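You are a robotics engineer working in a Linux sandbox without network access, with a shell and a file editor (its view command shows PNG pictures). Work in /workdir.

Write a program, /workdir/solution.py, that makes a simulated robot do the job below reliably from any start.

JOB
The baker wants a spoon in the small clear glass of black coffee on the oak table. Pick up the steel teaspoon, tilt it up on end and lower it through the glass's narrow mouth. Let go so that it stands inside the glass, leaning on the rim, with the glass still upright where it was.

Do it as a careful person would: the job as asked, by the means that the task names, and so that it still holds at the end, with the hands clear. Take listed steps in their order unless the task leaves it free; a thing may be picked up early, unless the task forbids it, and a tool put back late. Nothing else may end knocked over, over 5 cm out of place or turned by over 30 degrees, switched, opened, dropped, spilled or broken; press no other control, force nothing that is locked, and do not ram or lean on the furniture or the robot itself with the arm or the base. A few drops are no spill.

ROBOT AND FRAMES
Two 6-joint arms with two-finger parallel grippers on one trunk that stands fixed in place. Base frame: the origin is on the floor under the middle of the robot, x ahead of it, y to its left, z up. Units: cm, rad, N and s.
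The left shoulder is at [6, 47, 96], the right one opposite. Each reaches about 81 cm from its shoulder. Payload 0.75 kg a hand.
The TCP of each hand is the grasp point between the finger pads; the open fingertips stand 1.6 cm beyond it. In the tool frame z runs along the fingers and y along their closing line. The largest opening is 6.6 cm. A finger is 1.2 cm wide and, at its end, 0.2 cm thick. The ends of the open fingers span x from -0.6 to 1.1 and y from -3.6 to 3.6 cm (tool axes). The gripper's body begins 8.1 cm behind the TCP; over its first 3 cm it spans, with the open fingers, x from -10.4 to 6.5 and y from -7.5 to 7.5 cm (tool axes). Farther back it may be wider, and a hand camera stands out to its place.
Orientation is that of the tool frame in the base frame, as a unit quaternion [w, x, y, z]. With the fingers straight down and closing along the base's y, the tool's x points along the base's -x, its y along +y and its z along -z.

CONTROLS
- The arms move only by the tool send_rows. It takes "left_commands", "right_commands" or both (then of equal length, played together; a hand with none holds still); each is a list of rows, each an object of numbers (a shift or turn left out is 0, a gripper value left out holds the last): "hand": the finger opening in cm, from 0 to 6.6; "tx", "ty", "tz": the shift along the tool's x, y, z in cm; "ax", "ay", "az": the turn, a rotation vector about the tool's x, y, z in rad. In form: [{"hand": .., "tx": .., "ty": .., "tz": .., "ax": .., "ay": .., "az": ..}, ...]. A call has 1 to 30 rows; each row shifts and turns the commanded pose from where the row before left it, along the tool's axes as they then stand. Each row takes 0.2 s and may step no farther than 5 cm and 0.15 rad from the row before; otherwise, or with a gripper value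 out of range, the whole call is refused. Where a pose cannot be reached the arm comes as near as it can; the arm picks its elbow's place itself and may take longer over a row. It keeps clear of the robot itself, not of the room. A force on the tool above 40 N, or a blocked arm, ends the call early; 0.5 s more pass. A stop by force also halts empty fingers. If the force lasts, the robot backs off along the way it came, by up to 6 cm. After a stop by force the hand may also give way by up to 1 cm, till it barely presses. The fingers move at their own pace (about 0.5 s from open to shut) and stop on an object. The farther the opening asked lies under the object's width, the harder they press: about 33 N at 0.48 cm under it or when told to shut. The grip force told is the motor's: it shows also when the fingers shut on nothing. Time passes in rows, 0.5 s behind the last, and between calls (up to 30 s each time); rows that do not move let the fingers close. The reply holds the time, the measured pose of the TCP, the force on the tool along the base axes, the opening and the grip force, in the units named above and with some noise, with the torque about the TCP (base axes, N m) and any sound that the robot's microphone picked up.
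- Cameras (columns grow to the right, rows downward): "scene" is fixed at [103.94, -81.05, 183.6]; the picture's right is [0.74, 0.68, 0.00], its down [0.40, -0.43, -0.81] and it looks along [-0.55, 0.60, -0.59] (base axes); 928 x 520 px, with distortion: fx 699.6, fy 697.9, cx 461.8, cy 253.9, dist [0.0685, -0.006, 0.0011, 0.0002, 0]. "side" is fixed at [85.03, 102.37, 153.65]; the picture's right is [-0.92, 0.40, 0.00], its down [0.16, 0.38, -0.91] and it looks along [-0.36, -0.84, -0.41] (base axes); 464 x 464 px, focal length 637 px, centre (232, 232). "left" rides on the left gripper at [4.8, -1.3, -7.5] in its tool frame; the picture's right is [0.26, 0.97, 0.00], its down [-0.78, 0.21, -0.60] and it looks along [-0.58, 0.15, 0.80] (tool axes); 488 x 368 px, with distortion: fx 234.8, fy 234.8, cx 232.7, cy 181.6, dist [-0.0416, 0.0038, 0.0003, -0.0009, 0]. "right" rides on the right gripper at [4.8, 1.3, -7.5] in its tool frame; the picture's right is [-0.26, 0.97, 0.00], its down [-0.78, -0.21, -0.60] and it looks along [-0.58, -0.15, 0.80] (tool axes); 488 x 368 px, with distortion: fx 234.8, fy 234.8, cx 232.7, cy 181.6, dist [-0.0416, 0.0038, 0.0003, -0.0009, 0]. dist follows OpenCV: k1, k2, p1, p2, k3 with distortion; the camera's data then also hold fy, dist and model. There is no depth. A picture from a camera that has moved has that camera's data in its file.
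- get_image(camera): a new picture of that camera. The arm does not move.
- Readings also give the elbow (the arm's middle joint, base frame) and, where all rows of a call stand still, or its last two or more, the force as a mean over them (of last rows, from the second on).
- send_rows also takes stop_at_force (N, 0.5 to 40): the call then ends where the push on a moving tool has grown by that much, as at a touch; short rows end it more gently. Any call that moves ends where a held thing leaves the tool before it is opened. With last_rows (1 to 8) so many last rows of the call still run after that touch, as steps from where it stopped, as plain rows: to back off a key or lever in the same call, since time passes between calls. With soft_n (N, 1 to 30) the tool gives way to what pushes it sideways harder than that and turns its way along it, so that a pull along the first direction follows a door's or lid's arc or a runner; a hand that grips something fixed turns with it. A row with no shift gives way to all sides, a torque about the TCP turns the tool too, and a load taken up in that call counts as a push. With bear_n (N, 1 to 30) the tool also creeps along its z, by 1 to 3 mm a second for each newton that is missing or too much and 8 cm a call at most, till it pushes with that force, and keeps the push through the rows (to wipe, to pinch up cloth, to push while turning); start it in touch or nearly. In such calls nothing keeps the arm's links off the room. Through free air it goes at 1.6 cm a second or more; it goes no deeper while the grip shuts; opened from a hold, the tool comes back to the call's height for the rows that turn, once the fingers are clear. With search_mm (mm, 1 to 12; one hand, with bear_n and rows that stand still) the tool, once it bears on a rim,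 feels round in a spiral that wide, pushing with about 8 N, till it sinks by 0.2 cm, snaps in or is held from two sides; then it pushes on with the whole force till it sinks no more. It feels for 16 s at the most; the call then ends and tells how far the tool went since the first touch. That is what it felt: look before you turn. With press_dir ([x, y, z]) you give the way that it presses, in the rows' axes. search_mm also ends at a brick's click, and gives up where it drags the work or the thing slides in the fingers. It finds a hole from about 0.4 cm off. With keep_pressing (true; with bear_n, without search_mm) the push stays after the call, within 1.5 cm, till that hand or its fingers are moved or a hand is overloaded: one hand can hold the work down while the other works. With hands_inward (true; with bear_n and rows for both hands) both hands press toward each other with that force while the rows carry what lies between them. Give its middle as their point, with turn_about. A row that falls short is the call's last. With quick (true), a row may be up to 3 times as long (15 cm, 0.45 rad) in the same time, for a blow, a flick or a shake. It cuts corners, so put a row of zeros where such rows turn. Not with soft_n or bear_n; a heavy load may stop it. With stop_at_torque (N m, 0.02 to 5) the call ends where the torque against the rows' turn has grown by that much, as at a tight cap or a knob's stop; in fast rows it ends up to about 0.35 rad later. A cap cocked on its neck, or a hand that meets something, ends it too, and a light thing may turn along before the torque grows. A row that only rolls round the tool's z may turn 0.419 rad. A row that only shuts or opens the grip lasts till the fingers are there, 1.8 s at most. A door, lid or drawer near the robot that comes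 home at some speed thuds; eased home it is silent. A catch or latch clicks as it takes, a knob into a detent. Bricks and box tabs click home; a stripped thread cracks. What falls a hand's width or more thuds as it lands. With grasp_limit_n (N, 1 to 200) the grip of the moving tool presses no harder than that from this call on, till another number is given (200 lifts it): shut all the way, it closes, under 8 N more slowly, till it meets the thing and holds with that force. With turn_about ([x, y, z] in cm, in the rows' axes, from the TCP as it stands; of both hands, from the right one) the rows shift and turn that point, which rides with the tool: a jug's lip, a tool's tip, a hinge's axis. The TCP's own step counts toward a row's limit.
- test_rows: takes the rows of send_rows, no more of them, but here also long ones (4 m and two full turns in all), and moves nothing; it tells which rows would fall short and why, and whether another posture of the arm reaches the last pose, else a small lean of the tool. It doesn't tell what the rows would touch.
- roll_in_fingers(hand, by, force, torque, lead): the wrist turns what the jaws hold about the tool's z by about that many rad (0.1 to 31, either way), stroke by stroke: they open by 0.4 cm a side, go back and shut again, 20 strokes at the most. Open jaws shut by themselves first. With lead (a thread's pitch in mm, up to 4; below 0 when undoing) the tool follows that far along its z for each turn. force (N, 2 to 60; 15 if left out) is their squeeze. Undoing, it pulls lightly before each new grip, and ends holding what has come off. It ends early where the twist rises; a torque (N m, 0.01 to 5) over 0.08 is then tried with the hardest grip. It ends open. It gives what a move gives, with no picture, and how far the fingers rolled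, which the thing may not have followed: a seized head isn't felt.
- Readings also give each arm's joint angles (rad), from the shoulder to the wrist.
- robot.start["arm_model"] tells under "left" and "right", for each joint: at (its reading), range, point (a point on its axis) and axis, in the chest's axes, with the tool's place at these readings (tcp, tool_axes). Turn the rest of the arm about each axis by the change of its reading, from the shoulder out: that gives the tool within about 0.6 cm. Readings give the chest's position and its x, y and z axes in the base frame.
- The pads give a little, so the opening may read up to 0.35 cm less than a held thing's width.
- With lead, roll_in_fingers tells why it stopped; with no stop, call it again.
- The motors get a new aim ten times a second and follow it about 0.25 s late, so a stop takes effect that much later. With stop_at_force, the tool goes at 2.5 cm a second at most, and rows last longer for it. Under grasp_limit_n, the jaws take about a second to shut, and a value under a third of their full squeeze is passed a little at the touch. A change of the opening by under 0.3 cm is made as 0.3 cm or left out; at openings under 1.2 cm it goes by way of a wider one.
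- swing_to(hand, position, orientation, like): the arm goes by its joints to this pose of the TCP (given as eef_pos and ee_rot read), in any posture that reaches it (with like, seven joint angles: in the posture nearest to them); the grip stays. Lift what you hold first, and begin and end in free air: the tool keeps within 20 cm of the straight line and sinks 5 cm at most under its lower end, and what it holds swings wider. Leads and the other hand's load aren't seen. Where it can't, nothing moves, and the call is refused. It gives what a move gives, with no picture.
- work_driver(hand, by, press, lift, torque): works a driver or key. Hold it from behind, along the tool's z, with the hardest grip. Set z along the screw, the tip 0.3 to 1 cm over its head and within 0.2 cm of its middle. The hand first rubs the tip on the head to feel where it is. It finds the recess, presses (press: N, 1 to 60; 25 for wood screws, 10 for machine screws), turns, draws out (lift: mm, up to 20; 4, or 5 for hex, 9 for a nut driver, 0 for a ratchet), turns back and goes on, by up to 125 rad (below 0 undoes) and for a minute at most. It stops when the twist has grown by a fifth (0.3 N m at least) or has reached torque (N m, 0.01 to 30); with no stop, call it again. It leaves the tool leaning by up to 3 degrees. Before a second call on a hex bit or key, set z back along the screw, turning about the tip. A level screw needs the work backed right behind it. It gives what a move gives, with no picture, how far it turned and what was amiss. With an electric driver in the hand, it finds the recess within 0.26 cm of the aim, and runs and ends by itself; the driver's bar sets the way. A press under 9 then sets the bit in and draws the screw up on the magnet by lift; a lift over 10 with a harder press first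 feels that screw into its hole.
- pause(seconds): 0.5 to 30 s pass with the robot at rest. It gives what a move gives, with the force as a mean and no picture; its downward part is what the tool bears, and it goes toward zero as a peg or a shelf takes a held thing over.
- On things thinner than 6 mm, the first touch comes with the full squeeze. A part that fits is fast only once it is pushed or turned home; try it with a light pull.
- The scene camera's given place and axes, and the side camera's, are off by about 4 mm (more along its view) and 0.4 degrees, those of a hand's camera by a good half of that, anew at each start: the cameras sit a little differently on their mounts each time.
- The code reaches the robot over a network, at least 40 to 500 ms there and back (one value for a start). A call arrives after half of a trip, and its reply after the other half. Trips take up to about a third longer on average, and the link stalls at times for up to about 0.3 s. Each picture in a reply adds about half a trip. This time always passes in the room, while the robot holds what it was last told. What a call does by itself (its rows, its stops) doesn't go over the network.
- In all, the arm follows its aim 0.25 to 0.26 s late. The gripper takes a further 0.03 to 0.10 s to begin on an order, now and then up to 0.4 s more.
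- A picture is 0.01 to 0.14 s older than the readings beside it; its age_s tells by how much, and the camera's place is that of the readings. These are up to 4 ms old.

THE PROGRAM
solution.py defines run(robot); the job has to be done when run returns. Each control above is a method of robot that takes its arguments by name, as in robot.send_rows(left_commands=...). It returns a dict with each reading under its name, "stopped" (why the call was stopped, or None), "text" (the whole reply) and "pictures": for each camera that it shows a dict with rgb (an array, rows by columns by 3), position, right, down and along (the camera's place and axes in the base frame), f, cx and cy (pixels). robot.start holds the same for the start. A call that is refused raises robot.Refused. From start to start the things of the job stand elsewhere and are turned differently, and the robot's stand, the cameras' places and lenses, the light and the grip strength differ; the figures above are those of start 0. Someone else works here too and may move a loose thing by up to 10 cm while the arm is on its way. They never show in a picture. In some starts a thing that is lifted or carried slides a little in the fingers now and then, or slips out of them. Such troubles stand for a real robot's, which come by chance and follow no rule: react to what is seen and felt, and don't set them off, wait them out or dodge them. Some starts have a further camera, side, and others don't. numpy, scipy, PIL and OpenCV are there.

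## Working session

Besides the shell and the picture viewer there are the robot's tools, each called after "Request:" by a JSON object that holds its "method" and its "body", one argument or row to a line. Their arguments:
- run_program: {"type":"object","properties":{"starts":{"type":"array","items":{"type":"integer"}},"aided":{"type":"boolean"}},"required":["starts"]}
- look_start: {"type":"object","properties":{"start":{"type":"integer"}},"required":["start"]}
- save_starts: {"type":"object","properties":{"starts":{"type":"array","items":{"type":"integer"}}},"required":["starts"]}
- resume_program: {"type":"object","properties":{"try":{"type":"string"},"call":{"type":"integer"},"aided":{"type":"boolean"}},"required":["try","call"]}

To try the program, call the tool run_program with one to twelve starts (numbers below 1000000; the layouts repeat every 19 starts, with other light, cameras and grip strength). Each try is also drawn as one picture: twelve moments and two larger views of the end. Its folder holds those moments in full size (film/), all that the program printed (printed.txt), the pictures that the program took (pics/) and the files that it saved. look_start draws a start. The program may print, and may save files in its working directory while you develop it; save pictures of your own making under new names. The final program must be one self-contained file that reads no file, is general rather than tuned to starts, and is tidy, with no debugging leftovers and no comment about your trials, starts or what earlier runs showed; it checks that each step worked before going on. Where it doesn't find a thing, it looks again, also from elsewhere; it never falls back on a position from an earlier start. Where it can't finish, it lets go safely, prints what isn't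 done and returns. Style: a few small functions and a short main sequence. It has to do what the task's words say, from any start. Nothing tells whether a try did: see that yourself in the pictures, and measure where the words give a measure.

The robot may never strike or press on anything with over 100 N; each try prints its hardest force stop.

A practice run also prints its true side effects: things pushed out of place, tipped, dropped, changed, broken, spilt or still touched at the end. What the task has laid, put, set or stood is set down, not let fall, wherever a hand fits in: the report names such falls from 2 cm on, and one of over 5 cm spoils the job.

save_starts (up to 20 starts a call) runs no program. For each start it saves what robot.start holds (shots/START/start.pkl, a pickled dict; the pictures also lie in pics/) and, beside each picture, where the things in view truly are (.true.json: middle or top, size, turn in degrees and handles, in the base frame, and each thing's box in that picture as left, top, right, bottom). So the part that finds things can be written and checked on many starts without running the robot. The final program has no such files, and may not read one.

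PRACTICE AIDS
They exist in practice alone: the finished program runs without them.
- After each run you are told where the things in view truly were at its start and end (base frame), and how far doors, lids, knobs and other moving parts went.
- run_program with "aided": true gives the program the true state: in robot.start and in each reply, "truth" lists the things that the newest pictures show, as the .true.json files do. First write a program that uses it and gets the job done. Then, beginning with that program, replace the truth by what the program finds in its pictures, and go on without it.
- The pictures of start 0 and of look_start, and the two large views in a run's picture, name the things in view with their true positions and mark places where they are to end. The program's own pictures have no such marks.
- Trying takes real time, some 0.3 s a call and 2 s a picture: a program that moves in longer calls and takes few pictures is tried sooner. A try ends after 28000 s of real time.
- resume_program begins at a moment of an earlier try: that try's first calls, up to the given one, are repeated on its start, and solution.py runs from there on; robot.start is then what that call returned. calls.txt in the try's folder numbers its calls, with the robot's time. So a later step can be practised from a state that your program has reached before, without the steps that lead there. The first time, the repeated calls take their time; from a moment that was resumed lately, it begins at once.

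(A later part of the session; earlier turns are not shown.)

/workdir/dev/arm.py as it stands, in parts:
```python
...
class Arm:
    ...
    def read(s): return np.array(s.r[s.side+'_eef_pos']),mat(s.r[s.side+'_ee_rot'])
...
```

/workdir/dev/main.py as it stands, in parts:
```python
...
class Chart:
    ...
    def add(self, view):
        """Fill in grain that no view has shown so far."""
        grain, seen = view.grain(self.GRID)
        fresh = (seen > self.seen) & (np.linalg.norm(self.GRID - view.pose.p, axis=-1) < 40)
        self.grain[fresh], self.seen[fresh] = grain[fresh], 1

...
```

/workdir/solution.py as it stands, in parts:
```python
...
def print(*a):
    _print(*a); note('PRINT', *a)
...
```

```bash
cd /workdir && wc -l dev/main.py && cat dev/mk.sh && sed -n 1,420p dev/main.py
```

```text
891 dev/main.py
cat /workdir/dev/parts/*.py > /workdir/dev/main.py; cat /workdir/dev/main.py /workdir/dev/shim.py > /workdir/solution.py
"""Stand the teaspoon, bowl down, in the glass of coffee.

The nearer arm pinches the handle, first sliding the spoon closer if it lies too far off for that.
It turns the spoon on end and lowers it into the glass, while the other hand's camera watches.
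Lengths are in cm. Places are those on a chart of the table's top, begun from the scene camera.
The hands' cameras are tied to it by the wood's grain, which also tells where the hands truly are.
"""
import copy
import itertools
from collections import namedtuple

import cv2
import numpy as np
from scipy.optimize import least_squares
from scipy.spatial import cKDTree
from scipy.spatial.transform import Rotation

TABLE, CLEAR = 90.0, 12.0               # the top's height; the height over it at which hands travel
GLASS_HEIGHT, GLASS_RADIUS, GLASS_FLOOR = 8.5, 3.3, 0.5
HOVER = GLASS_HEIGHT + 2.5              # how far over its last place the spoon is lined up
FINGERTIP = np.array([0.5, 0.0, 1.6])   # in the tool frame
OPEN, AJAR, STRADDLE, LOOSE = 6.6, 4.0, 2.0, 0.65               # finger openings
PLAY = np.array([.002, .017, 0, .007, .003, .004, .003])        # by how much each joint trails its command
X, Y, UP = np.eye(3)
DEG = np.pi / 180

Pose = namedtuple("Pose", "p R")


class Setback(Exception):
    """A step did not work out."""


# ---------------------------------------------------------------- shapes

def unit(v):
    return v / np.linalg.norm(v)


def rot(vector):
    return Rotation.from_rotvec(vector).as_matrix()


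def turn(R0, R1):
    """Rotation vector from R0 to R1, in R0's axes."""
    return Rotation.from_matrix(R0.T @ R1).as_rotvec()


def triad(a, b):
    """Axes with x along a and y toward b."""
    z = unit(np.cross(a, b))
    return np.column_stack([unit(a), np.cross(z, unit(a)), z])


def heading(v):
    return np.arctan2(v[1], v[0])


def place(pose, points):
    return pose.p + points @ pose.R.T


def compose(a, b):
    return Pose(place(a, b.p), a.R @ b.R)


def relative(a, b):
    return Pose((b.p - a.p) @ a.R, a.R.T @ b.R)


def shifted(pose, by):
    return Pose(pose.p + by, pose.R)


def between(a, b, t):
    return Pose(a.p + (b.p - a.p) * t, a.R @ rot(turn(a.R, b.R) * t))


def block(xs, ys, zs):
    return np.array(list(itertools.product(xs, ys, zs)), float)


def circle(radius, z, count=24):
    a = np.arange(count) * 2 * np.pi / count
    return np.column_stack([radius * np.cos(a), radius * np.sin(a), np.full(count, z)])


def spoon_shape():
    """Convex pieces of the spoon as it lies on z = 0, with its bowl toward +x."""
    sections = [  # x, height of the edges, half width, depth under the edges
        (-7.0, .25, .15, .15), (-6.7, .22, .36, .16), (-5.7, .18, .40, .18), (-4.5, .33, .39, .18),
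        (-3.3, .56, .36, .18), (-1.3, .95, .29, .18), (0.7, 1.27, .22, .18), (1.9, 1.40, .19, .20),
        (2.6, 1.30, .30, .25), (3.1, 1.20, .90, .60), (3.9, 1.10, 1.32, .95), (4.8, 1.00, 1.43, 1.0),
        (5.7, .93, 1.22, .80), (6.5, .87, .75, .45), (7.0, .83, .15, .10)]
    a = np.linspace(0, np.pi, 5)
    ribs = [np.column_stack([np.full(5, x), w * np.cos(a), h - d * np.sin(a)]) for x, h, w, d in sections]
    return [np.vstack([r0, (r0 + r1) / 2, r1]) for r0, r1 in zip(ribs, ribs[1:])]


def hand_shape(gap):
    """Convex pieces of a gripper in its tool frame: two fingers, their rail, the cameras, the wrist."""
    g = gap / 2
    tip, root = block((-.1, 1.1), (g, g + .2), (1.6,)), block((-1.5, 2.0), (g + .45, g + 3), (-4.5,))
    finger = np.vstack([tip + (root - tip) * t for t in np.linspace(0, 1, 5)])
    return [finger, finger * (1, -1, 1),
            block(np.linspace(-3.5, 3.5, 3), np.linspace(-7.5, 7.5, 6), (-8.1, -11.5)),
            block(np.linspace(-10.4, 6.5, 7), (-2.5, 0, 2.5), (-8.1, -11, -14)),
            block((-4, 0, 4), (-4, 0, 4), (-14, -18, -22))]


SPOON = spoon_shape()
SPOON_POINTS = np.vstack(SPOON)[::4]
SPOON_TIP, SPOON_NECK, SPOON_GRIP = np.array([[7.0, 0, 0.8], [1.0, 0, 1.2], [-2.8, 0, 0.6]])
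COFFEE = np.vstack([circle(2.25, 0.2), circle(2.8, 5.5)])
COFFEE_TOP = np.vstack([circle(2.2 * np.sqrt(share), 5.5, 90) for share in np.linspace(0.02, 1, 25)])
EVERY_WAY = rot(np.arange(0, 2 * np.pi, 0.5)[:, None] * UP)
FLIPPED = Pose(1.5 * UP, rot(4 * DEG * Y) @ rot(np.pi * X))     # the spoon lying with its bowl's back up

# What is looked for: its outline, the rating by which its pixels stand out, how far it is apt to be
# shifted along its axes and turned about them round the pivot, the least contrast that it shows,
# and the share of it that a view has to show in order to count.
Kind = namedtuple("Kind", "name shape rating spread pivot least shown")
GLASS = Kind("glass", [COFFEE], "dark", np.array([.8, .8, 0, 0, 0, 0]), np.zeros(3), 0.22, 0.5)
LYING = Kind("spoon", SPOON, "odd", np.array([.5, .4, 0, .15, 0, .05]), 2.5 * X + 0.9 * UP, 0.2, 0.5)
HELD = Kind("held spoon", SPOON, "new", np.array([.7, .5, .5, .3, .1, .1]), SPOON_GRIP, 0.25, 0.2)
STANDING = Kind("handle", SPOON[:5], "new", np.array([.5, .5, .3, .5, .08, .15]), SPOON_GRIP, 0.3, 0.5)


def off_glass(points, glass):
    """Least distance of the points from the glass."""
    d = points - glass
    return np.hypot(np.maximum(np.hypot(d[:, 0], d[:, 1]) - GLASS_RADIUS, 0),
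                    np.maximum(d[:, 2] - GLASS_HEIGHT, 0)).min()


# ---------------------------------------------------------------- seeing

class View:
    """A picture, its camera, and the pieces of hands that may hide things in it."""

    def __init__(self, picture):
        self.rgb = picture["rgb"].astype(np.float32)
        axes = np.column_stack([picture["right"], picture["down"], picture["along"]])
        self.pose = Pose(np.array(picture["position"], float), Rotation.from_matrix(axes).as_matrix())
        self.f = np.array([picture["f"], picture.get("fy", picture["f"])])
        self.centre = np.array([picture["cx"], picture["cy"]])
        self.dist = np.array(picture.get("dist", np.zeros(5)), float)
        self.grade()
        self.open, self.new = np.ones_like(self.wood), None

    def grade(self):
        """Rate each pixel: is it wood, how unlike the wood round it is it, how much darker?"""
        red, _, blue = cv2.split(cv2.GaussianBlur(self.rgb, (0, 0), 1))
        self.warmth = (red - blue) / max(np.percentile(red - blue, 95), 40)
        self.wood = ((red - blue > 0.25 * red) & (self.warmth > 0.35)).astype(np.float32)
        weight = self.wood[..., None]
        usual = (self.rgb * weight).sum((0, 1)) / (weight.sum() + 1)
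        total, share = (cv2.GaussianBlur(image, (0, 0), 14) for image in (self.rgb * weight, self.wood))
        around = (total + 0.02 * usual) / (share[..., None] + 0.02)
        pale = 1 - (self.rgb[..., 0] - self.rgb[..., 2]) / np.maximum(around[..., 0] - around[..., 2], 5)
        shade = np.log((around[..., 1] + 8) / (self.rgb[..., 1] + 8))
        self.odd = np.clip(2.2 * (np.clip(pale, 0, 1) + 0.6 * np.maximum(-shade, 0) - 0.15), 0, 1).astype(np.float32)
        self.dark = np.clip(shade / 1.2, 0, 1).astype(np.float32)

    def compare(self, earlier):
        """Rate each pixel by how far it differs from all earlier views that show it, changes of the light apart."""
        now, *before = (np.log(cv2.GaussianBlur(view.rgb, (0, 0), 0.6) + 25) for view in (self, *earlier))
        self.new = np.ones_like(self.wood)
        for view, then in zip(earlier, before):
            change = np.clip(128 + 100 * (now - then), 0, 255).astype(np.uint8)
            differs = cv2.absdiff(change, cv2.medianBlur(change, 51)).max(2) / np.float32(20)
            self.new = np.minimum(self.new, differs + 1 - view.open)

    def moved(self, change):
        other = copy.copy(self)
        other.pose = Pose(self.pose.p + change[:3], rot(change[3:]) @ self.pose.R)
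        return other

    def pixels(self, points):
        q = (points - self.pose.p) @ self.pose.R
        x, y = (np.clip(q[..., i] / np.maximum(q[..., 2], 1e-3), -2, 2) for i in (0, 1))
        k1, k2, p1, p2, k3 = self.dist
        r = x * x + y * y
        g = 1 + r * (k1 + r * (k2 + r * k3))
        return self.centre + self.f * np.stack([x * g + 2 * p1 * x * y + p2 * (r + 2 * x * x),
                                                y * g + 2 * p2 * x * y + p1 * (r + 2 * y * y)], -1)

    def rays(self, pixels):
        flat = cv2.undistortPoints(((pixels - self.centre) / self.f).reshape(-1, 1, 2), np.eye(3), self.dist)
        return np.column_stack([flat[:, 0], np.ones(len(flat))]) @ self.pose.R.T

    def on_table(self, pixels):
        rays = self.rays(pixels)
        return self.pose.p + rays * (TABLE - self.pose.p[2]) / rays[:, 2:]

    def sample(self, image, points, beyond=0.0):
        return cv2.remap(image, self.pixels(points).astype(np.float32), None, cv2.INTER_LINEAR, borderValue=beyond)

    def silhouette(self, pieces, corner=0, zoom=1, size=None):
        mask = np.zeros(self.wood.shape if size is None else size[::-1], np.uint8)
        for piece in pieces:
            hull = cv2.convexHull(np.round((self.pixels(piece) - corner) * zoom * 8).astype(np.int32))
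            cv2.fillConvexPoly(mask, hull, 1, cv2.LINE_8, 3)
        return mask

    def behind(self, pieces):
        """This view, less what the pieces hide."""
        other = copy.copy(self)
        ahead = [piece for piece in pieces if ((piece - self.pose.p) @ self.pose.R[:, 2]).min() > 1]
        other.open = self.open * (1 - cv2.dilate(self.silhouette(ahead), np.ones((5, 5))))
        return other

    def grain(self, grid):
        """The wood's grain seen from above, and where it is seen well."""
        sight = self.pose.p - grid
        seen = self.sample(cv2.erode(self.wood, np.ones((5, 5))), grid) > 0.99
        seen = (seen & (sight[..., 2] > 0.3 * np.linalg.norm(sight, axis=-1))).astype(np.float32)
        light = np.log(self.sample(self.rgb[..., 1].copy(), grid) + 5) * seen
        fine, coarse = (cv2.GaussianBlur(light, (0, 0), s) / (cv2.GaussianBlur(seen, (0, 0), s) + 1e-4) for s in (1, 6))
        return (fine - coarse) * seen, seen


class Chart:
    """The table's top from above, as far as the arms reach: its grain and its edges."""
    STEP = 0.2
    GRID = np.dstack(np.meshgrid(np.arange(10, 100, STEP), np.arange(-60, 60, STEP), TABLE))

    def __init__(self, view):
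        self.grain, self.seen = view.grain(self.GRID)
        bare = (view.sample(view.wood * view.warmth, self.GRID) > 0.55).astype(np.uint8)
        bare = cv2.morphologyEx(bare, cv2.MORPH_OPEN, np.ones((17, 17)))
        top = max(cv2.findContours(bare, cv2.RETR_EXTERNAL, cv2.CHAIN_APPROX_SIMPLE)[0], key=cv2.contourArea)
        corners = self.GRID[tuple(cv2.approxPolyDP(cv2.convexHull(top), 5, True)[:, 0, ::-1].T)]
        self.middle, self.edges = corners.mean(0), []
        for a, b in zip(corners, np.roll(corners, -1, 0)):
            outward = unit(np.cross(b - a, UP))
            in_picture = view.sample(view.open, np.linspace(a, b, 5)[None] + 2 * outward).mean() > 0.5
            self.edges.append((a if in_picture and np.linalg.norm(b - a) > 10 else a + 12 * outward, outward))

    def inside(self, points):
        """How far each point lies inside the edges; the top is taken to go on a little past the picture."""
        return np.min([(corner - points) @ outward for corner, outward in self.edges], 0)

    def crop(self, view):
        """The view, less what it shows beyond the edges."""
        places, other = view.on_table(np.dstack(np.indices(view.open.shape)[::-1])), copy.copy(view)
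        other.open = view.open * (self.inside(places) > 0.3).reshape(view.open.shape)
        return other

    def add(self, view):
        """Fill in grain that no view has shown so far."""
        grain, seen = view.grain(self.GRID)
        fresh = (seen > self.seen) & (np.linalg.norm(self.GRID - view.pose.p, axis=-1) < 40)
        self.grain[fresh], self.seen[fresh] = grain[fresh], 1

    def match(self, view, reach, half):
        """Pixels of a view, and the places that have the same grain."""
        (grain, seen), pixels, places = view.grain(self.GRID), [], []
        both = cv2.blur(seen * self.seen, (2 * half + 1,) * 2)
        edge = reach + half
        for i, j in edge + 6 * np.argwhere(both[edge:-edge:6, edge:-edge:6] > 0.8):
            patch, area = (np.s_[i - n:i + n + 1, j - n:j + n + 1] for n in (half, edge))
            alike = cv2.matchTemplate(self.grain[area], grain[patch], cv2.TM_CCOEFF_NORMED)
            _, best, _, (a, b) = cv2.minMaxLoc(alike)
            if best > 0.5 and 0 < min(a, b) and max(a, b) < 2 * reach:
                fine = [(v[0] - v[2]) / (2 * (v[0] + v[2] - 2 * v[1]) - 1e-9)
                        for v in (alike[b, a - 1:a + 2], alike[b - 1:b + 2, a])]
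                pixels.append(view.pixels(self.GRID[i, j]))
                places.append(self.GRID[i, j] + self.STEP * np.array([a - reach + fine[0], b - reach + fine[1], 0]))
        return np.array(pixels), np.array(places)

    def tie(self, view):
        """The view with its camera moved so that it agrees with the chart, or None."""
        def misfit(c):
            return np.r_[(view.moved(c).on_table(pixels) - places)[:, :2].ravel() / 0.1, c[:3] / 2, c[3:] / 0.2]

        change = np.zeros(6)
        for reach, half in ((40, 14), (7, 12), (3, 10), (3, 10)):
            pixels, places = self.match(view.moved(change), reach, half)
            if len(pixels) < 12:
                note("   tie failed", reach, len(pixels))
                return None
            for loss in ("soft_l1", "cauchy"):
                change = least_squares(misfit, change, loss=loss).x
        note("   tie", len(pixels), np.median(np.abs(misfit(change))), change[:3], change[3:] / DEG)
        # The fewer the matches, the smaller the shift that they can vouch for.
        plausible = len(pixels) > 30 + 50 * np.linalg.norm(change[:3]) and np.linalg.norm(change[3:]) < 15 * DEG
        return view.moved(change) if plausible and np.median(np.abs(misfit(change))) < 0.75 else None


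def probes(view, kind, pose, band, count=300):
    """Points in a thing's frame that are seen just inside and just outside its outline; None if it is hidden."""
    pieces = [place(pose, piece) for piece in kind.shape]
    points = np.vstack(pieces)
    if view.sample(view.open, points[None]).mean() < kind.shown:
        return None
    pixels, depth = view.pixels(points), (points - view.pose.p) @ view.pose.R[:, 2]
    zoom = 25 * max(np.median(depth), 5) / view.f[0]
    pad = (25 * band + 5) / zoom
    corner = pixels.min(0) - pad
    mask = view.silhouette(pieces, corner, zoom, ((pixels.max(0) + pad - corner) * zoom).astype(int))
    sides = []
    for side in (mask, 1 - mask):
        near = np.argwhere((side > 0) & (cv2.distanceTransform(side, cv2.DIST_L2, 3) < 25 * band))[:, ::-1]
        near = corner + near[np.random.default_rng(0).integers(len(near), size=count)] / zoom
        found = view.pose.p + view.rays(near) * depth[cKDTree(pixels).query(near)[1], None]
        sides.append((found[view.sample(view.open, found[None])[0] > 0.9] - pose.p) @ pose.R)
    return sides if min(map(len, sides)) > 0.8 * kind.shown * count else None


def contrast(view, kind, sides, places, turns):
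    """For each of many poses: how much higher the rating is inside the outline than outside."""
    inside, outside = (view.sample(getattr(view, kind.rating), places[:, None] + s @ turns.transpose(0, 2, 1)).mean(1)
                       for s in sides)
    return inside - outside


def fit(views, kind, start):
    """The pose near the given one whose outline suits the views best, and its mean contrast."""
    random, pose, best, width = np.random.default_rng(0), start, np.zeros(6), np.ones(6)
    for band in (0.9, 0.6, 0.4):
        seen = [(view, sides) for view in views if (sides := probes(view, kind, pose, band))]
        if not seen:
            return pose, 0.0
        for _ in range(4):
            draws = best + width * random.normal(size=(300, 6)) * (np.arange(300) > 0)[:, None]
            turns = start.R @ rot((draws * kind.spread)[:, 3:])
            places = place(start, kind.pivot + (draws * kind.spread)[:, :3]) - turns @ kind.pivot
            scores = np.mean([contrast(view, kind, sides, places, turns) for view, sides in seen], 0)
            order = np.argsort(0.002 * (draws ** 2).sum(1) - scores)
            best, width = draws[order[0]], 0.4 * width + 0.6 * draws[order[:15]].std(0)
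        pose, width = Pose(places[order[0]], turns[order[0]]), np.maximum(width, 0.25)
    return pose, scores[order[0]]


def likeness(views, kind, pose, needed=1):
    """A stricter contrast, for which each half has to stand out to either side, and in so many views at least."""
    total, seen = np.zeros(4), 0
    for view in views:
        if sides := probes(view, kind, pose, 0.4):
            inside, outside = (view.sample(getattr(view, kind.rating), place(pose, s)[None])[0] for s in sides)
            (front_in, _), (front_out, left_out) = ((s > kind.pivot).T[:2] for s in sides)
            for i, (front, left) in enumerate(itertools.product((True, False), repeat=2)):
                a, b = inside[front_in == front], outside[(front_out == front) & (left_out == left)]
                total[i] += a.mean() - b.mean() if len(a) and len(b) else 0
            seen += 1
    return (total.min() + total.mean()) / 2 / max(seen, needed)


def spots(view, kind, height, inner, outer):
    """Places on the table over which a round patch stands out from what is round it."""
    grid = Chart.GRID[::2, ::2]
    radius = 2 * Chart.STEP * np.hypot(*np.mgrid[-20:21, -20:21])
    disc, ring = radius < inner, (radius > outer) & (radius < outer + 1)
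    rating = view.sample(getattr(view, kind.rating), grid + height * UP, 1.0)
    standing_out = cv2.filter2D(rating, -1, disc / disc.sum() - ring / ring.sum())
    among_wood = cv2.filter2D(view.sample(view.wood, grid + height * UP), -1, ring / ring.sum()) > 0.5
    peaks = (standing_out == cv2.dilate(standing_out, np.ones((7, 7)))) & (standing_out > 0.1) & among_wood
    return grid[peaks][np.argsort(-standing_out[peaks])[:8]]


def streak(view, glass):
    """How much lighter than the rest the lightest part of the coffee's surface is, on a log scale."""
    light = np.log(view.sample(view.rgb[..., 1].copy(), glass + COFFEE_TOP[None]) + 8)
    return np.percentile(light, 98) - np.median(light)


def handle_shows(views, glass):
    """Do the views show a handle that leans on the glass's rim?"""
    lean = rot(115 * DEG * Y)
    starts = [Pose(glass + R @ (3 * X + GLASS_HEIGHT * UP - lean @ SPOON_GRIP), R @ lean) for R in EVERY_WAY]
    return any(fit(views, STANDING, start)[1] > STANDING.least for start in starts)


def guesses(view, kind):
    """Poses in which the glass or the lying spoon may be; a spoon is tried every way round from its bowl, either side up."""
    if kind is GLASS:
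        return [Pose(spot, np.eye(3)) for spot in spots(view, kind, 4, 2.3, 5.5)]
    found, jitter = [], np.random.default_rng(0).uniform(-1, 1, (150, 3)) * (0.5, 0.5, 0.27)
    for bowl in spots(view, kind, 0.8, 1.2, 2.6):
        tried = []
        for R in EVERY_WAY:
            if sides := probes(view, kind, Pose(bowl - 4.8 * R[:, 0], R), 0.8, 80):
                turns = rot(jitter[:, 2:] * UP) @ R
                places = bowl + jitter * (1, 1, 0) - 4.8 * turns[:, :, 0]
                scores = contrast(view, kind, sides, places, turns)
                tried.append((scores.max(), Pose(places[scores.argmax()], turns[scores.argmax()])))
        found += [pose for _, pose in sorted(tried, key=lambda t: -t[0])[:1]]
    return found + [compose(pose, FLIPPED) for pose in found]


# ---------------------------------------------------------------- moving

class Arm:
    """One arm: its kinematics, its readings, how far the hand truly lies from them, and its load."""

    def __init__(self, robot, side):
        self.robot, self.side, self.reply = robot, side, robot.start
        model = robot.start["arm_model"][side]
        shoulder, elbow, wrist = np.array(model["point"])[[1, 3, 5]]
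        self.shoulder = shoulder + robot.start["chest position"]
        self.upper, self.fore, self.hand = np.linalg.norm(np.diff([shoulder, elbow, wrist, model["tcp"]], axis=0), axis=1)
        self.crook = np.arctan2((elbow - shoulder) @ np.cross(model["axis"][1], UP), (elbow - shoulder)[2]) - model["at"][1]
        self.sense, self.limits = np.sign(model["axis"][0][2]), np.array(model["range"])
        self.offset, self.twist, self.lag = np.zeros(3), np.eye(3), np.zeros(7)
        self.mount = relative(self.pose, View(robot.start["pictures"][side]).pose)
        self.home, self.load = self.q, None

    @property
    def gap(self):
        return self.reply[self.side + "_finger_gap"]

    @property
    def reading(self):
        R = Rotation.from_quat(self.reply[self.side + "_ee_rot"], scalar_first=True).as_matrix()
        return Pose(np.array(self.reply[self.side + "_eef_pos"]), R)

    @property
    def pose(self):
        return Pose(self.reading.p + self.offset, self.twist @ self.reading.R)
```

```bash
cd /workdir && sed -n 420,891p dev/main.py
```

```text
        return Pose(self.reading.p + self.offset, self.twist @ self.reading.R)

    @property
    def q(self):
        return self.inverse(self.pose)

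    def correct(self, camera):
        """Take the hand to be where its camera is found to be."""
        R = camera.R @ self.mount.R.T
        self.offset, self.twist = camera.p - R @ self.mount.p - self.reading.p, R @ self.reading.R.T

    def forward(self, q):
        waist = rot(self.sense * q[0] * UP)
        upper, fore = waist @ rot((q[1] + self.crook) * Y), waist @ rot((q[1] + q[3]) * Y)
        R = fore @ Rotation.from_euler("ZYZ", [self.sense * q[4], q[5], self.sense * q[6]]).as_matrix()
        p = self.shoulder + self.upper * upper[:, 2] + self.fore * fore[:, 2] + self.hand * R[:, 2]
        return Pose(p + self.offset, self.twist @ R)

    def wrist(self, pose):
        """From the shoulder to the wrist."""
        return pose.p - self.offset - self.hand * pose.R[:, 2] @ self.twist - self.shoulder

    def inverse(self, pose):
        wrist = self.wrist(pose)
        a, b, d = self.upper, self.fore, min(np.linalg.norm(wrist), self.upper + self.fore - 0.1)
        upper = np.arccos(unit(wrist)[2]) - np.arccos((a * a + d * d - b * b) / (2 * a * d))
        fore = upper + np.arccos((d * d - a * a - b * b) / (2 * a * b))
        W = (self.twist @ rot(heading(wrist) * UP) @ rot(fore * Y)).T @ pose.R
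        return np.array([self.sense * heading(wrist), upper - self.crook, 0, fore - upper + self.crook,
                         self.sense * heading(W[:, 2]), np.arccos(np.clip(W[2, 2], -1, 1)),
                         self.sense * np.arctan2(W[2, 1], -W[2, 0])])

    def reaches(self, pose, spare=1.5):
        """Is the pose within reach and within the joints' limits, with something to spare?"""
        if not 20 < np.linalg.norm(self.wrist(pose)) < self.upper + self.fore - spare:
            return False
        q = self.inverse(pose)
        return q[5] > 0.3 and np.delete(np.minimum(q - self.limits[:, 0], self.limits[:, 1] - q), 2).min() > 0.08 * spare

    def body(self):
        """Convex pieces of the hand and the arm as they stand, the fingers first."""
        joints = np.array([self.shoulder + self.wrist(self.pose), self.reply[self.side + "_elbow"], self.shoulder])
        housings = [joint + self.offset + block(*[(-3, 3)] * 3) for joint in joints]
        return [place(self.pose, piece) for piece in hand_shape(self.gap)] + [np.vstack(housings[i:i + 2]) for i in (0, 1)]

    def points(self, pose, gap=OPEN):
        """Points on the hand and on what it holds."""
        return place(pose, np.vstack(hand_shape(gap) + ([place(self.load, SPOON_POINTS)] if self.load else [])))

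    def raised(self, q, height):
        """The posture with all of the hand and its load at least so high over the table, by the shoulder alone."""
        for _ in range(4):
            pose = self.forward(q)
            lack = max(TABLE + height - self.points(pose, self.gap)[:, 2].min(), 0)
            q = q - np.eye(7)[1] * lack / np.linalg.norm(pose.p - self.shoulder)
        return q

    def send(self, rows, **options):
        for i in range(0, len(rows), 30):
            self.reply = self.robot.send_rows(**{self.side + "_commands": rows[i:i + 30]}, **options)
            note("     ", self.side, self.reply["time_s"], self.pose.p, self.gap, self.reply[self.side + "_ft_force"], self.reply["stopped"] or "")
            if self.load and self.gap < 0.05:
                self.load = None
                raise Setback("the spoon slipped out of the fingers")
            if self.reply["stopped"]:
                self.lag = np.zeros(7)
                raise Setback(f"the {self.side} arm was stopped: {self.reply['stopped']}")

    def follow(self, path, step=2.5, **options):
        """Send the hand through poses, in rows of at most this step."""
        rows = []
        for a, b in zip([self.pose] + path, path):
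            w = turn(a.R, b.R)
            n = int(max(np.linalg.norm(b.p - a.p) / step, np.linalg.norm(w) / 0.12)) + 1
            for i in range(n):
                values = np.r_[(b.p - a.p) @ a.R @ rot(w * i / n), w] / n
                rows.append(dict(zip(("tx", "ty", "tz", "ax", "ay", "az"), values.tolist())))
            self.lag = np.clip(self.lag + self.inverse(b) - self.inverse(a), -PLAY, PLAY)
        self.send(rows, **options)

    def move(self, goal, within, step=2.5):
        """Go straight to a pose, taking up the joints' play first, and make good what is left undone."""
        for _ in range(4):
            if np.linalg.norm(goal.p - self.pose.p) < within and np.linalg.norm(turn(self.pose.R, goal.R)) < 2 * DEG:
                return
            q = self.inverse(goal)
            lead = np.clip(self.lag + 6 * (q - self.q), -PLAY, PLAY) - self.lag
            note("      to", goal.p)
            self.follow([self.forward(self.q + lead), self.forward(q + lead)], step)
        if np.linalg.norm(goal.p - self.pose.p) > within + 1:
            raise Setback(f"the {self.side} hand did not get where it was sent")

    def travel(self, q):
        """Go to a posture by the joints, keeping above the things on the table."""
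        q = self.raised(q, CLEAR)
        if np.abs(q - self.q).max() > 0.05:
            note("   travel", self.side, q)
            self.follow([self.forward(self.raised(self.q + (q - self.q) * t, CLEAR)) for t in np.linspace(0, 1, 13)], 3.5)
            self.move(self.forward(q), 1.0)

    def lift(self):
        """Rise to the height of travel."""
        self.move(self.forward(self.raised(self.q, CLEAR)), 1.0)

    def grip(self, gap):
        self.send([{"hand": gap}])

    def press(self, path=None):
        """Follow a path, or stay, with the fingertips bearing lightly on the table."""
        self.follow(path or [self.pose] * 5, 1.0, bear_n=3, press_dir=(-UP @ self.pose.R).tolist())


# ---------------------------------------------------------------- planning

Hold = namedtuple("Hold", "point lean tilt skew side")


def on_tiptoe(point, R):
    """The tool's pose, so turned, with its fingertips on the table either side of a point."""
    p = point - R @ FINGERTIP
    p[2] = TABLE - (np.vstack(hand_shape(LOOSE)[:2]) @ R[2]).min()
    return Pose(p, R)


def astride(spoon, hold):
    """The tool's pose with its fingertips on the table either side of the handle.

    It points toward the bowl by lean and sideways by tilt; side 1 has the camera over the handle's end."""
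    R = (rot((heading(spoon.R[:, 0]) + hold.skew * DEG) * UP) @ rot(hold.tilt * DEG * X) @ rot(-hold.lean * DEG * Y)
         @ np.diag([-hold.side, hold.side, -1]))
    return on_tiptoe(place(spoon, hold.point), R)


def hover(pose, height):
    """So high up on the way in to a pose. The way runs along the fingers, but for its last centimetre."""
    return shifted(pose, min(height, 1) * UP + max(height - 1, 0) * pose.R[:, 2] / pose.R[2, 2])


def fits(arm, pose, glass, spare=1.5, heights=(0, 4, 8)):
    """Can the hand come down to this pose, clear of the glass and with its body clear of the table?"""
    return (all(arm.reaches(above, spare) and off_glass(arm.points(above, STRADDLE), glass) > spare
                for above in (hover(pose, height) for height in heights))
            and place(pose, np.vstack(hand_shape(OPEN)[2:]))[:, 2].min() > TABLE + 2)


def plan_entry(arm, held, glass, spare):
    """The tool's pose with the held spoon just over the glass's floor, leaning away from the hand, or None."""
    tip, grip, plans = place(held, SPOON_TIP), place(held, SPOON_GRIP), []
    for lean, aside in itertools.product(range(-6, 25, 4), (0, 12, -12, 24, -24, 36, -36)):
        ahead = rot((heading(glass - arm.shoulder) + aside * DEG) * UP)[:, 0]
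        R = triad(-UP - np.tan(lean * DEG) * ahead, ahead) @ triad(tip - grip, UP).T
        pose = Pose(glass + (GLASS_FLOOR + 0.5) * UP - 0.04 * lean * ahead - R @ tip, R)
        hand = place(pose, np.vstack(hand_shape(AJAR)))
        crowding = max(1.2 - off_glass(hand, glass), 0)
        ends = shifted(pose, crowding * UP), shifted(pose, HOVER * UP)
        if crowding < 1.2 - 0.3 * spare and hand[:, 2].min() > TABLE + 2 and all(arm.reaches(end, spare) for end in ends):
            strain = max(0.4 / arm.inverse(end)[5] + (not arm.reaches(end, 3.0)) for end in ends)
            plans.append((abs(lean - 12) / 8 + 3 * crowding + strain + np.linalg.norm(arm.inverse(ends[1]) - arm.q), ends[0]))
    return min(plans, key=lambda plan: plan[0])[1] if plans else None


def plan_pinch(arm, spoon, glass, spare):
    """A level hold on the handle's edges from which the spoon can be stood in the glass, or None."""
    for skew, lean in itertools.product((0, 9, -9), (12, 7, 17, 2, 22)):
        hold = Hold(SPOON_GRIP, lean, 0, skew, 1)
        pose = astride(spoon, hold)
        if fits(arm, pose, glass, spare) and plan_entry(arm, relative(pose, spoon), glass, 2.0):
            return hold
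    return None


def slide_path(arm, spoon, goal, hold, lean, glass):
    """The tool's poses on a slide that ends level, with this lean; None unless all keeps off the glass and in reach."""
    path, room = [], min(off_glass(place(spoon, SPOON_POINTS), glass), 2)
    start, end = astride(spoon, hold), astride(goal, hold._replace(lean=lean, tilt=0))
    for t in np.linspace(0, 1, 7)[1:]:
        lying = between(spoon, goal, t)
        path.append(on_tiptoe(place(lying, hold.point), between(start, end, t).R))
        if not fits(arm, path[-1], glass, 1.0, [0]) or off_glass(place(lying, SPOON_POINTS), glass) < room:
            return None
    return path if np.abs(np.diff([arm.inverse(pose) for pose in [start] + path], axis=0)).max() < 1 else None


def plan_slide(arm, spoon, glass, chart):
    """How to straddle the handle where it stands off the table, and a short slide to a place where it can be pinched."""
    angles, steps = np.arange(-45, 46, 5), np.arange(-24, 25, 2)
    point = SPOON_NECK if spoon.R[2, 2] > 0 else SPOON_GRIP
    slants, holds = sorted(block(angles, angles, (0, 25, -25)), key=lambda slant: slant ** 2 @ (1, 2, 3)), []
    for side in (1, -1):
        tried = (Hold(point, *slant, side) for slant in slants)
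        holds += itertools.islice((hold for hold in tried if fits(arm, astride(spoon, hold), glass)), 4)
    moves = sorted(block(steps, steps, np.arange(-150, 151, 30)), key=lambda m: np.hypot(m[0], m[1]) + abs(m[2]) / 15)
    for (spare, slack), (dx, dy, spin) in itertools.product(((3.5, 25), (2.2, 0)), moves if holds else ()):
        goal, short = (Pose(spoon.p + (dx, dy, 0), rot(angle * DEG * UP) @ spoon.R)     # it may turn less than the hand
                       for angle in (spin, spin - slack * np.sign(spin)))
        points = place(goal, block((-7, 0, 7), (0,), (0,)))
        if (chart.inside(points).min() > spare and off_glass(points, glass) > 2 * spare
                and plan_pinch(arm, goal, glass, spare) and plan_pinch(arm, short, glass, 2.2)):
            for lean, hold in itertools.product((0, 12, 24, 36), holds):
                if path := slide_path(arm, spoon, goal, hold, lean, glass):
                    return hold, path
    raise Setback("the spoon lies where no hand can take it")


def plan_view(arm, target, downs):
    """A posture in which the hand's camera sees the target, past the fingers and so steeply down, or None."""
    sight = arm.mount.R @ (0, -0.3, 1)
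    for distance, down, aside in itertools.product((30, 34, 38, 44), downs, (0, 15, -15)):
        look = rot((heading(target - arm.shoulder) + aside * DEG) * UP) @ rot(down * DEG * Y) @ X
        R = triad(look, -UP) @ triad(sight, X).T
        if arm.reaches(pose := Pose(target - distance * look - R @ arm.mount.p, R)):
            return arm.inverse(pose)
    return None


# ---------------------------------------------------------------- the job

class Job:
    def __init__(self, robot):
        self.robot = robot
        self.chart = Chart(View(robot.start["pictures"]["scene"]))
        self.arm, self.watcher = Arm(robot, "left"), Arm(robot, "right")
        self.glass, self.glass_seen, self.spoon = self.chart.middle, False, None
        self.pinch = self.held = None   # the hand's pose at the pick-up, and the spoon's in it
        self.backdrops = []             # views of the glass while it was empty
        self.let_go = False             # has the spoon been let go inside the glass?
        self.vain_searches = 0

    def view(self, arm=None):
        """A new view from the scene camera, or from a hand, whose pose it corrects."""
        camera = arm.side if arm else "scene"
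        view = View(self.robot.get_image(camera=camera)["pictures"][camera])
        if arm:
            view.pose = compose(arm.pose, arm.mount)
            if tied := self.chart.tie(view):
                view = tied
                arm.correct(view.pose)
                self.chart.add(view)
        note_view(self, camera, view)
        return view.behind([piece for a in (self.arm, self.watcher) for piece in a.body()[:2 if a is arm else None]])

    def trim(self, kind, view):
        """The view, less what could be mistaken for the lying spoon: the coffee, and all beyond the table."""
        return self.chart.crop(view.behind([self.glass + COFFEE])) if kind is LYING else view

    def candidates(self, kind, views, earlier):
        """Where within the arms' reach the thing may be, each with its likeness, the likeliest first."""
        shoulders = np.array([self.arm.shoulder, self.watcher.shoulder])
        starts = [pose for view in views[-2:] for pose in guesses(view, kind)
                  if self.chart.inside(pose.p) > -5 and np.linalg.norm(pose.p - shoulders, axis=1).min() < 82]
        poses = [fit(views, kind, start)[0] for start in starts + [pose for pose, _ in earlier[:2]]]
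        return sorted(((pose, likeness(views, kind, pose, 2)) for pose in poses), key=lambda found: -found[1])

    def find(self, kind, scout, around):
        """Look for the glass or the lying spoon, aiming a hand at what may be it, else at spots round about."""
        looks, found, aimed = [], [], []
        for count in range(1, 10):
            looks.append(self.trim(kind, self.view(scout)))
            found = self.candidates(kind, looks[-2:] + [self.trim(kind, self.view())], found)
            note("find", kind.name, *[x for pose, score in found[:1] for x in (pose.p, heading(pose.R[:, 0]) / DEG, pose.R[2, 2], score)], len(found), [(p.p[:2].round().tolist(), round(float(s), 2)) for p, s in found if np.linalg.norm(p.p - found[0][0].p) > 3][:1])
            if found and found[0][1] > kind.least * (0.8 + 0.5 / count):    # the sooner, the plainer it has to be
                return found[0][0]
            spots = [pose.p for pose, score in found if score > kind.least / 2] + [around, *(around + circle(14, 0, 6))]
            for spot in spots:
                if all(np.linalg.norm(spot - old) > 6 for old in aimed):
                    aimed.append(spot)
                    if (posture := plan_view(scout, spot, (70, 55, 40))) is not None:
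                        scout.travel(posture)
                        break
        self.vain_searches += 1
        raise Setback(f"the {kind.name} was not found")

    def find_glass(self):
        """Find the glass with the working arm out of the way, and set the other hand to watch it."""
        self.arm.travel(self.arm.home)
        self.glass, self.glass_seen = self.find(GLASS, self.watcher, self.glass).p, True
        posture = plan_view(self.watcher, self.glass + 10 * UP, (36, 30, 24))
        self.watcher.travel(self.watcher.home if posture is None else posture)

    def find_spoon(self):
        """Find the spoon on the table, and give the work to the arm nearer to it."""
        around = np.append(self.arm.pose.p[:2], TABLE)
        if self.chart.inside(around) < 0:
            around = self.glass + 15 * unit((self.arm.shoulder - self.glass) * (1, 1, 0))
        self.spoon = self.find(LYING, self.arm, around)
        if np.linalg.norm(self.spoon.p - self.watcher.shoulder) < np.linalg.norm(self.spoon.p - self.arm.shoulder) - 3:
            self.arm, self.watcher = self.watcher, self.arm
            self.find_glass()

    def glass_in(self, views):
        """Where the views show the glass, near to where it was."""
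        pose, score = fit(views, GLASS, Pose(self.glass, np.eye(3)))
        note("  track glass", pose.p - self.glass, score)
        self.glass_seen = score > GLASS.least
        if not self.glass_seen:
            raise Setback("the glass is not where it was")
        return pose.p

    def check_glass(self):
        """Make sure that the glass has stayed. Gives the views of it, with what is new in them marked."""
        views = [self.view(), self.view(self.watcher)]
        self.glass = self.glass_in(views)
        for view, earlier in zip(views, zip(*self.backdrops)):
            view.compare(earlier)
        return views

    def check_spoon(self):
        """Make sure that the lying spoon has stayed, by the camera of the hand over it where that can see it."""
        *others, own = (self.trim(LYING, view) for view in (*self.check_glass(), self.view(self.arm)))
        views = [own] if probes(own, LYING, self.spoon, 0.9) else others
        was = self.spoon  # note
        self.spoon = fit(views, LYING, self.spoon)[0]
        note("  track spoon", self.spoon.p - was.p, turn(was.R, self.spoon.R) / DEG, len(views), likeness(views, LYING, self.spoon))
        if likeness(views, LYING, self.spoon) < LYING.least:
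            raise Setback("the spoon is not where it was")

    def straddle(self, hold):
        """Bring the fingertips down on the table either side of the handle, looking twice on the way."""
        arm = self.arm
        note("straddle", hold.point[0], np.array(hold[1:]))
        arm.travel(arm.inverse(hover(astride(self.spoon, hold), CLEAR)))
        for gap, height in ((AJAR, 3.5), (STRADDLE, 1.0)):
            self.check_spoon()
            goal = astride(self.spoon, hold)
            if not fits(arm, goal, self.glass, 0.3):
                raise Setback("the hand cannot come down on the spoon as planned")
            arm.grip(gap)
            arm.move(hover(goal, height), 0.15 + 0.1 * height)
        arm.move(hover(goal, 0.3), 0.4)
        arm.press()
        note("down", arm.pose.p - goal.p, turn(goal.R, arm.pose.R) / DEG)

    def slide_closer(self):
        hold, path = plan_slide(self.arm, self.spoon, self.glass, self.chart)
        note("slide to", path[-1].p, turn(astride(self.spoon, hold).R, path[-1].R) / DEG)
        self.straddle(hold)
        self.arm.grip(LOOSE)
        self.arm.press(path)

    def pick_up(self, hold):
        arm = self.arm
        self.straddle(hold)
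        arm.grip(0.0)
        note("pinched", arm.gap)
        if not 0.05 < arm.gap < 1.2:
            raise Setback("the fingers did not close on the handle")
        held = relative(arm.pose, self.spoon)
        arm.load = self.held = shifted(held, -place(held, SPOON_GRIP)[1] * Y)
        self.pinch = arm.pose
        arm.lift()

    def put_down(self):
        """Lay the spoon back where it was picked up."""
        self.draw_back()
        self.arm.travel(self.arm.inverse(self.pinch))
        self.view(self.arm)
        self.arm.move(shifted(self.pinch, UP), 0.5, 1.2)
        self.arm.press()
        self.arm.load = None

    def entry(self):
        pose = plan_entry(self.arm, self.arm.load, self.glass, 0.6)
        if pose is None:
            self.put_down()
            raise Setback("the spoon cannot be stood in the glass as it is held")
        return pose

    def sight_load(self):
        """See where the spoon truly is, however it has swung or rolled in the fingers, and so where the fingers are."""
        arm = self.arm
        views, was = self.check_glass(), compose(arm.pose, self.held)
        turns = [rot(swing * Y) @ rot(roll * unit(SPOON_TIP - SPOON_GRIP))
                 for swing in (0, 0.35, -0.35) for roll in np.arange(4) * np.pi / 2]
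        starts = [compose(was, Pose(SPOON_GRIP - R @ SPOON_GRIP, R)) for R in turns]
        spoon, score = max((fit(views, HELD, start) for start in starts),   # the pads keep it from turning sideways
                           key=lambda found: found[1] - 0.3 * abs(found[0].R[:, 0] @ arm.pose.R[:, 1]))
        note("load", score, "grip by", place(spoon, SPOON_GRIP) - place(was, SPOON_GRIP), "tip by", place(spoon, SPOON_TIP) - place(was, SPOON_TIP), turn(was.R, spoon.R) / DEG)
        note_state(self, views, was, spoon)
        if score < HELD.least:
            self.put_down()
            raise Setback("the held spoon was not seen over the glass")
        arm.offset = arm.offset + place(spoon, SPOON_GRIP) - place(was, SPOON_GRIP)
        arm.load = relative(arm.pose, spoon)

    def line_up(self, entry, height):
        """Hold the spoon over the middle of the mouth; gives the hand's pose at the end of the way down."""
        arm = self.arm
        for _ in range(4):
            arm.move(shifted(entry, height * UP), 0.45)
            self.sight_load()
            entry, tip = self.entry(), place(arm.load, SPOON_TIP)
            amiss = place(entry, tip) - place(arm.pose, tip)
            if np.hypot(*amiss[:2]) < 0.9 and np.linalg.norm(turn(arm.pose.R, entry.R)) < 9 * DEG:
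                return entry
        raise Setback("the spoon did not line up with the glass")

    def stand_in_glass(self):
        arm = self.arm
        self.backdrops = [self.check_glass()]
        arm.travel(arm.raised(arm.inverse(shifted(self.entry(), HOVER * UP)), HOVER + 7))
        self.view(arm)
        self.backdrops.append(self.check_glass())
        entry = self.line_up(self.entry(), HOVER)
        entry = self.line_up(entry, GLASS_HEIGHT + 0.7)
        note("entry", entry.p, "tip z", place(compose(entry, arm.load), SPOON_TIP)[2], "room", off_glass(place(entry, np.vstack(hand_shape(AJAR))), self.glass))
        for height in (6.0, 3.0, 1.0, 0.0):
            arm.move(shifted(entry, height * UP), 0.4, 1.2)
        self.check_glass()
        arm.load, self.let_go = None, True
        arm.grip(AJAR)

    def spoon_stands(self):
        """With the hand away: does the glass stand, and a handle rise out of the coffee?"""
        self.arm.travel(self.arm.home)
        views = self.check_glass()
        note("streak", streak(views[1], self.glass_in(views[1:])))
        return streak(views[1], self.glass_in(views[1:])) > 0.55 or (self.let_go and handle_shows(views, self.glass))

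    def draw_back(self):
        """Take the hand up to the height of travel; over the glass, straight up past a handle standing in it."""
        arm = self.arm
        if not arm.load and arm.gap < STRADDLE - 0.3:
            arm.grip(STRADDLE)
        above = arm.pose.p - self.glass
        if np.hypot(*above[:2]) < 6 and GLASS_HEIGHT < above[2] < 20:
            arm.move(shifted(arm.pose, (21 - above[2]) * UP), 1.0)
        arm.lift()
        if not arm.load and arm.gap < OPEN - 0.3:
            arm.grip(OPEN)

    def advance(self):
        """Look how things stand and take the next step; true once the spoon is seen standing in the glass."""
        self.draw_back()
        if not self.glass_seen:
            self.find_glass()
        if self.arm.load:
            self.stand_in_glass()
        elif self.backdrops and self.spoon_stands():
            return True
        else:
            self.find_spoon()
            self.backdrops, self.let_go = [], False
            hold = plan_pinch(self.arm, self.spoon, self.glass, 3.0) or plan_pinch(self.arm, self.spoon, self.glass, 1.5)
            if hold and self.chart.inside(place(self.spoon, hold.point)) > 0.5:
                self.pick_up(hold)
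            else:
                self.slide_closer()
        return False

    def leave(self):
        """Lay down the spoon if it is still held, and take both hands away."""
        if self.arm.load:
            self.put_down()
        self.draw_back()
        for arm in (self.arm, self.watcher):
            arm.travel(arm.home)


def attempt(robot, step):
    """Take a step; where it does not work out, say why."""
    try:
        return step()
    except (Setback, robot.Refused) as why:
        print(f"Setback: {why}.")
        return False


def run(robot):
    job = Job(robot)
    done = any(attempt(robot, job.advance) for _ in range(30) if job.vain_searches < 3)
    attempt(robot, job.leave)
    print("The spoon stands in the glass." if done else "Not done: the spoon was not seen standing in the glass.")
```

```bash
cd /workdir && cp solution.py dev/solution_shim_024.py && cat > dev/final.sh <<'EOF'
cat /workdir/dev/parts/*.py > /workdir/dev/main.py
grep -vE '^\s*(note|note_view|note_state)\(|# note$' /workdir/dev/main.py > /workdir/solution.py
EOF
sh dev/final.sh; wc -l solution.py; grep -n "note" solution.py; awk 'length>120{print FILENAME": "FNR": "length}' solution.py; python -c "import solution; print('ok')"; python -m pyflakes solution.py 2>&1 | head; cat dev/ed.py; python - <<'EOF'
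import ast,re,collections
src=open('/workdir/solution.py').read()
t=ast.parse(src)
names=collections.Counter(re.findall(r'[A-Za-z_]\w*',src))
defs=set()
for n in ast.walk(t):
    if isinstance(n,(ast.FunctionDef,ast.ClassDef)): defs.add(n.name)
    if isinstance(n,ast.Name) and isinstance(n.ctx,ast.Store): defs.add(n.id)
    if isinstance(n,ast.Attribute) and isinstance(n.ctx,ast.Store): defs.add(n.attr)
    if isinstance(n,ast.alias): defs.add(n.asname or n.name)
print([d for d in defs if names[d]<2])
EOF
```

```text
873 solution.py
solution.py: 374: 125
solution.py: 400: 122
solution.py: 401: 124
solution.py: 455: 121
solution.py: 461: 123
solution.py: 512: 122
solution.py: 570: 122
solution.py: 572: 126
solution.py: 599: 121
solution.py: 844: 121
ok
python3.13: No module named pyflakes
def sub(f,a,b):
    p=f'/workdir/dev/parts/{f}.py'; s=open(p).read(); assert s.count(a)==1,(f,s.count(a),a); open(p,'w').write(s.replace(a,b))
['run']
```

```bash
cd /workdir && for n in 374 400 401 455 461 512 570 572 599 844; do sed -n ${n}p solution.py; done
```

```text
    """Poses in which the glass or the lying spoon may be; a spoon is tried every way round from its bowl, either side up."""
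        self.upper, self.fore, self.hand = np.linalg.norm(np.diff([shoulder, elbow, wrist, model["tcp"]], axis=0), axis=1)
        self.crook = np.arctan2((elbow - shoulder) @ np.cross(model["axis"][1], UP), (elbow - shoulder)[2]) - model["at"][1]
        return q[5] > 0.3 and np.delete(np.minimum(q - self.limits[:, 0], self.limits[:, 1] - q), 2).min() > 0.08 * spare
        return [place(self.pose, piece) for piece in hand_shape(self.gap)] + [np.vstack(housings[i:i + 2]) for i in (0, 1)]
            self.follow([self.forward(self.raised(self.q + (q - self.q) * t, CLEAR)) for t in np.linspace(0, 1, 13)], 3.5)
        if crowding < 1.2 - 0.3 * spare and hand[:, 2].min() > TABLE + 2 and all(arm.reaches(end, spare) for end in ends):
            plans.append((abs(lean - 12) / 8 + 3 * crowding + strain + np.linalg.norm(arm.inverse(ends[1]) - arm.q), ends[0]))
    """How to straddle the handle where it stands off the table, and a short slide to a place where it can be pinched."""
            hold = plan_pinch(self.arm, self.spoon, self.glass, 3.0) or plan_pinch(self.arm, self.spoon, self.glass, 1.5)
```

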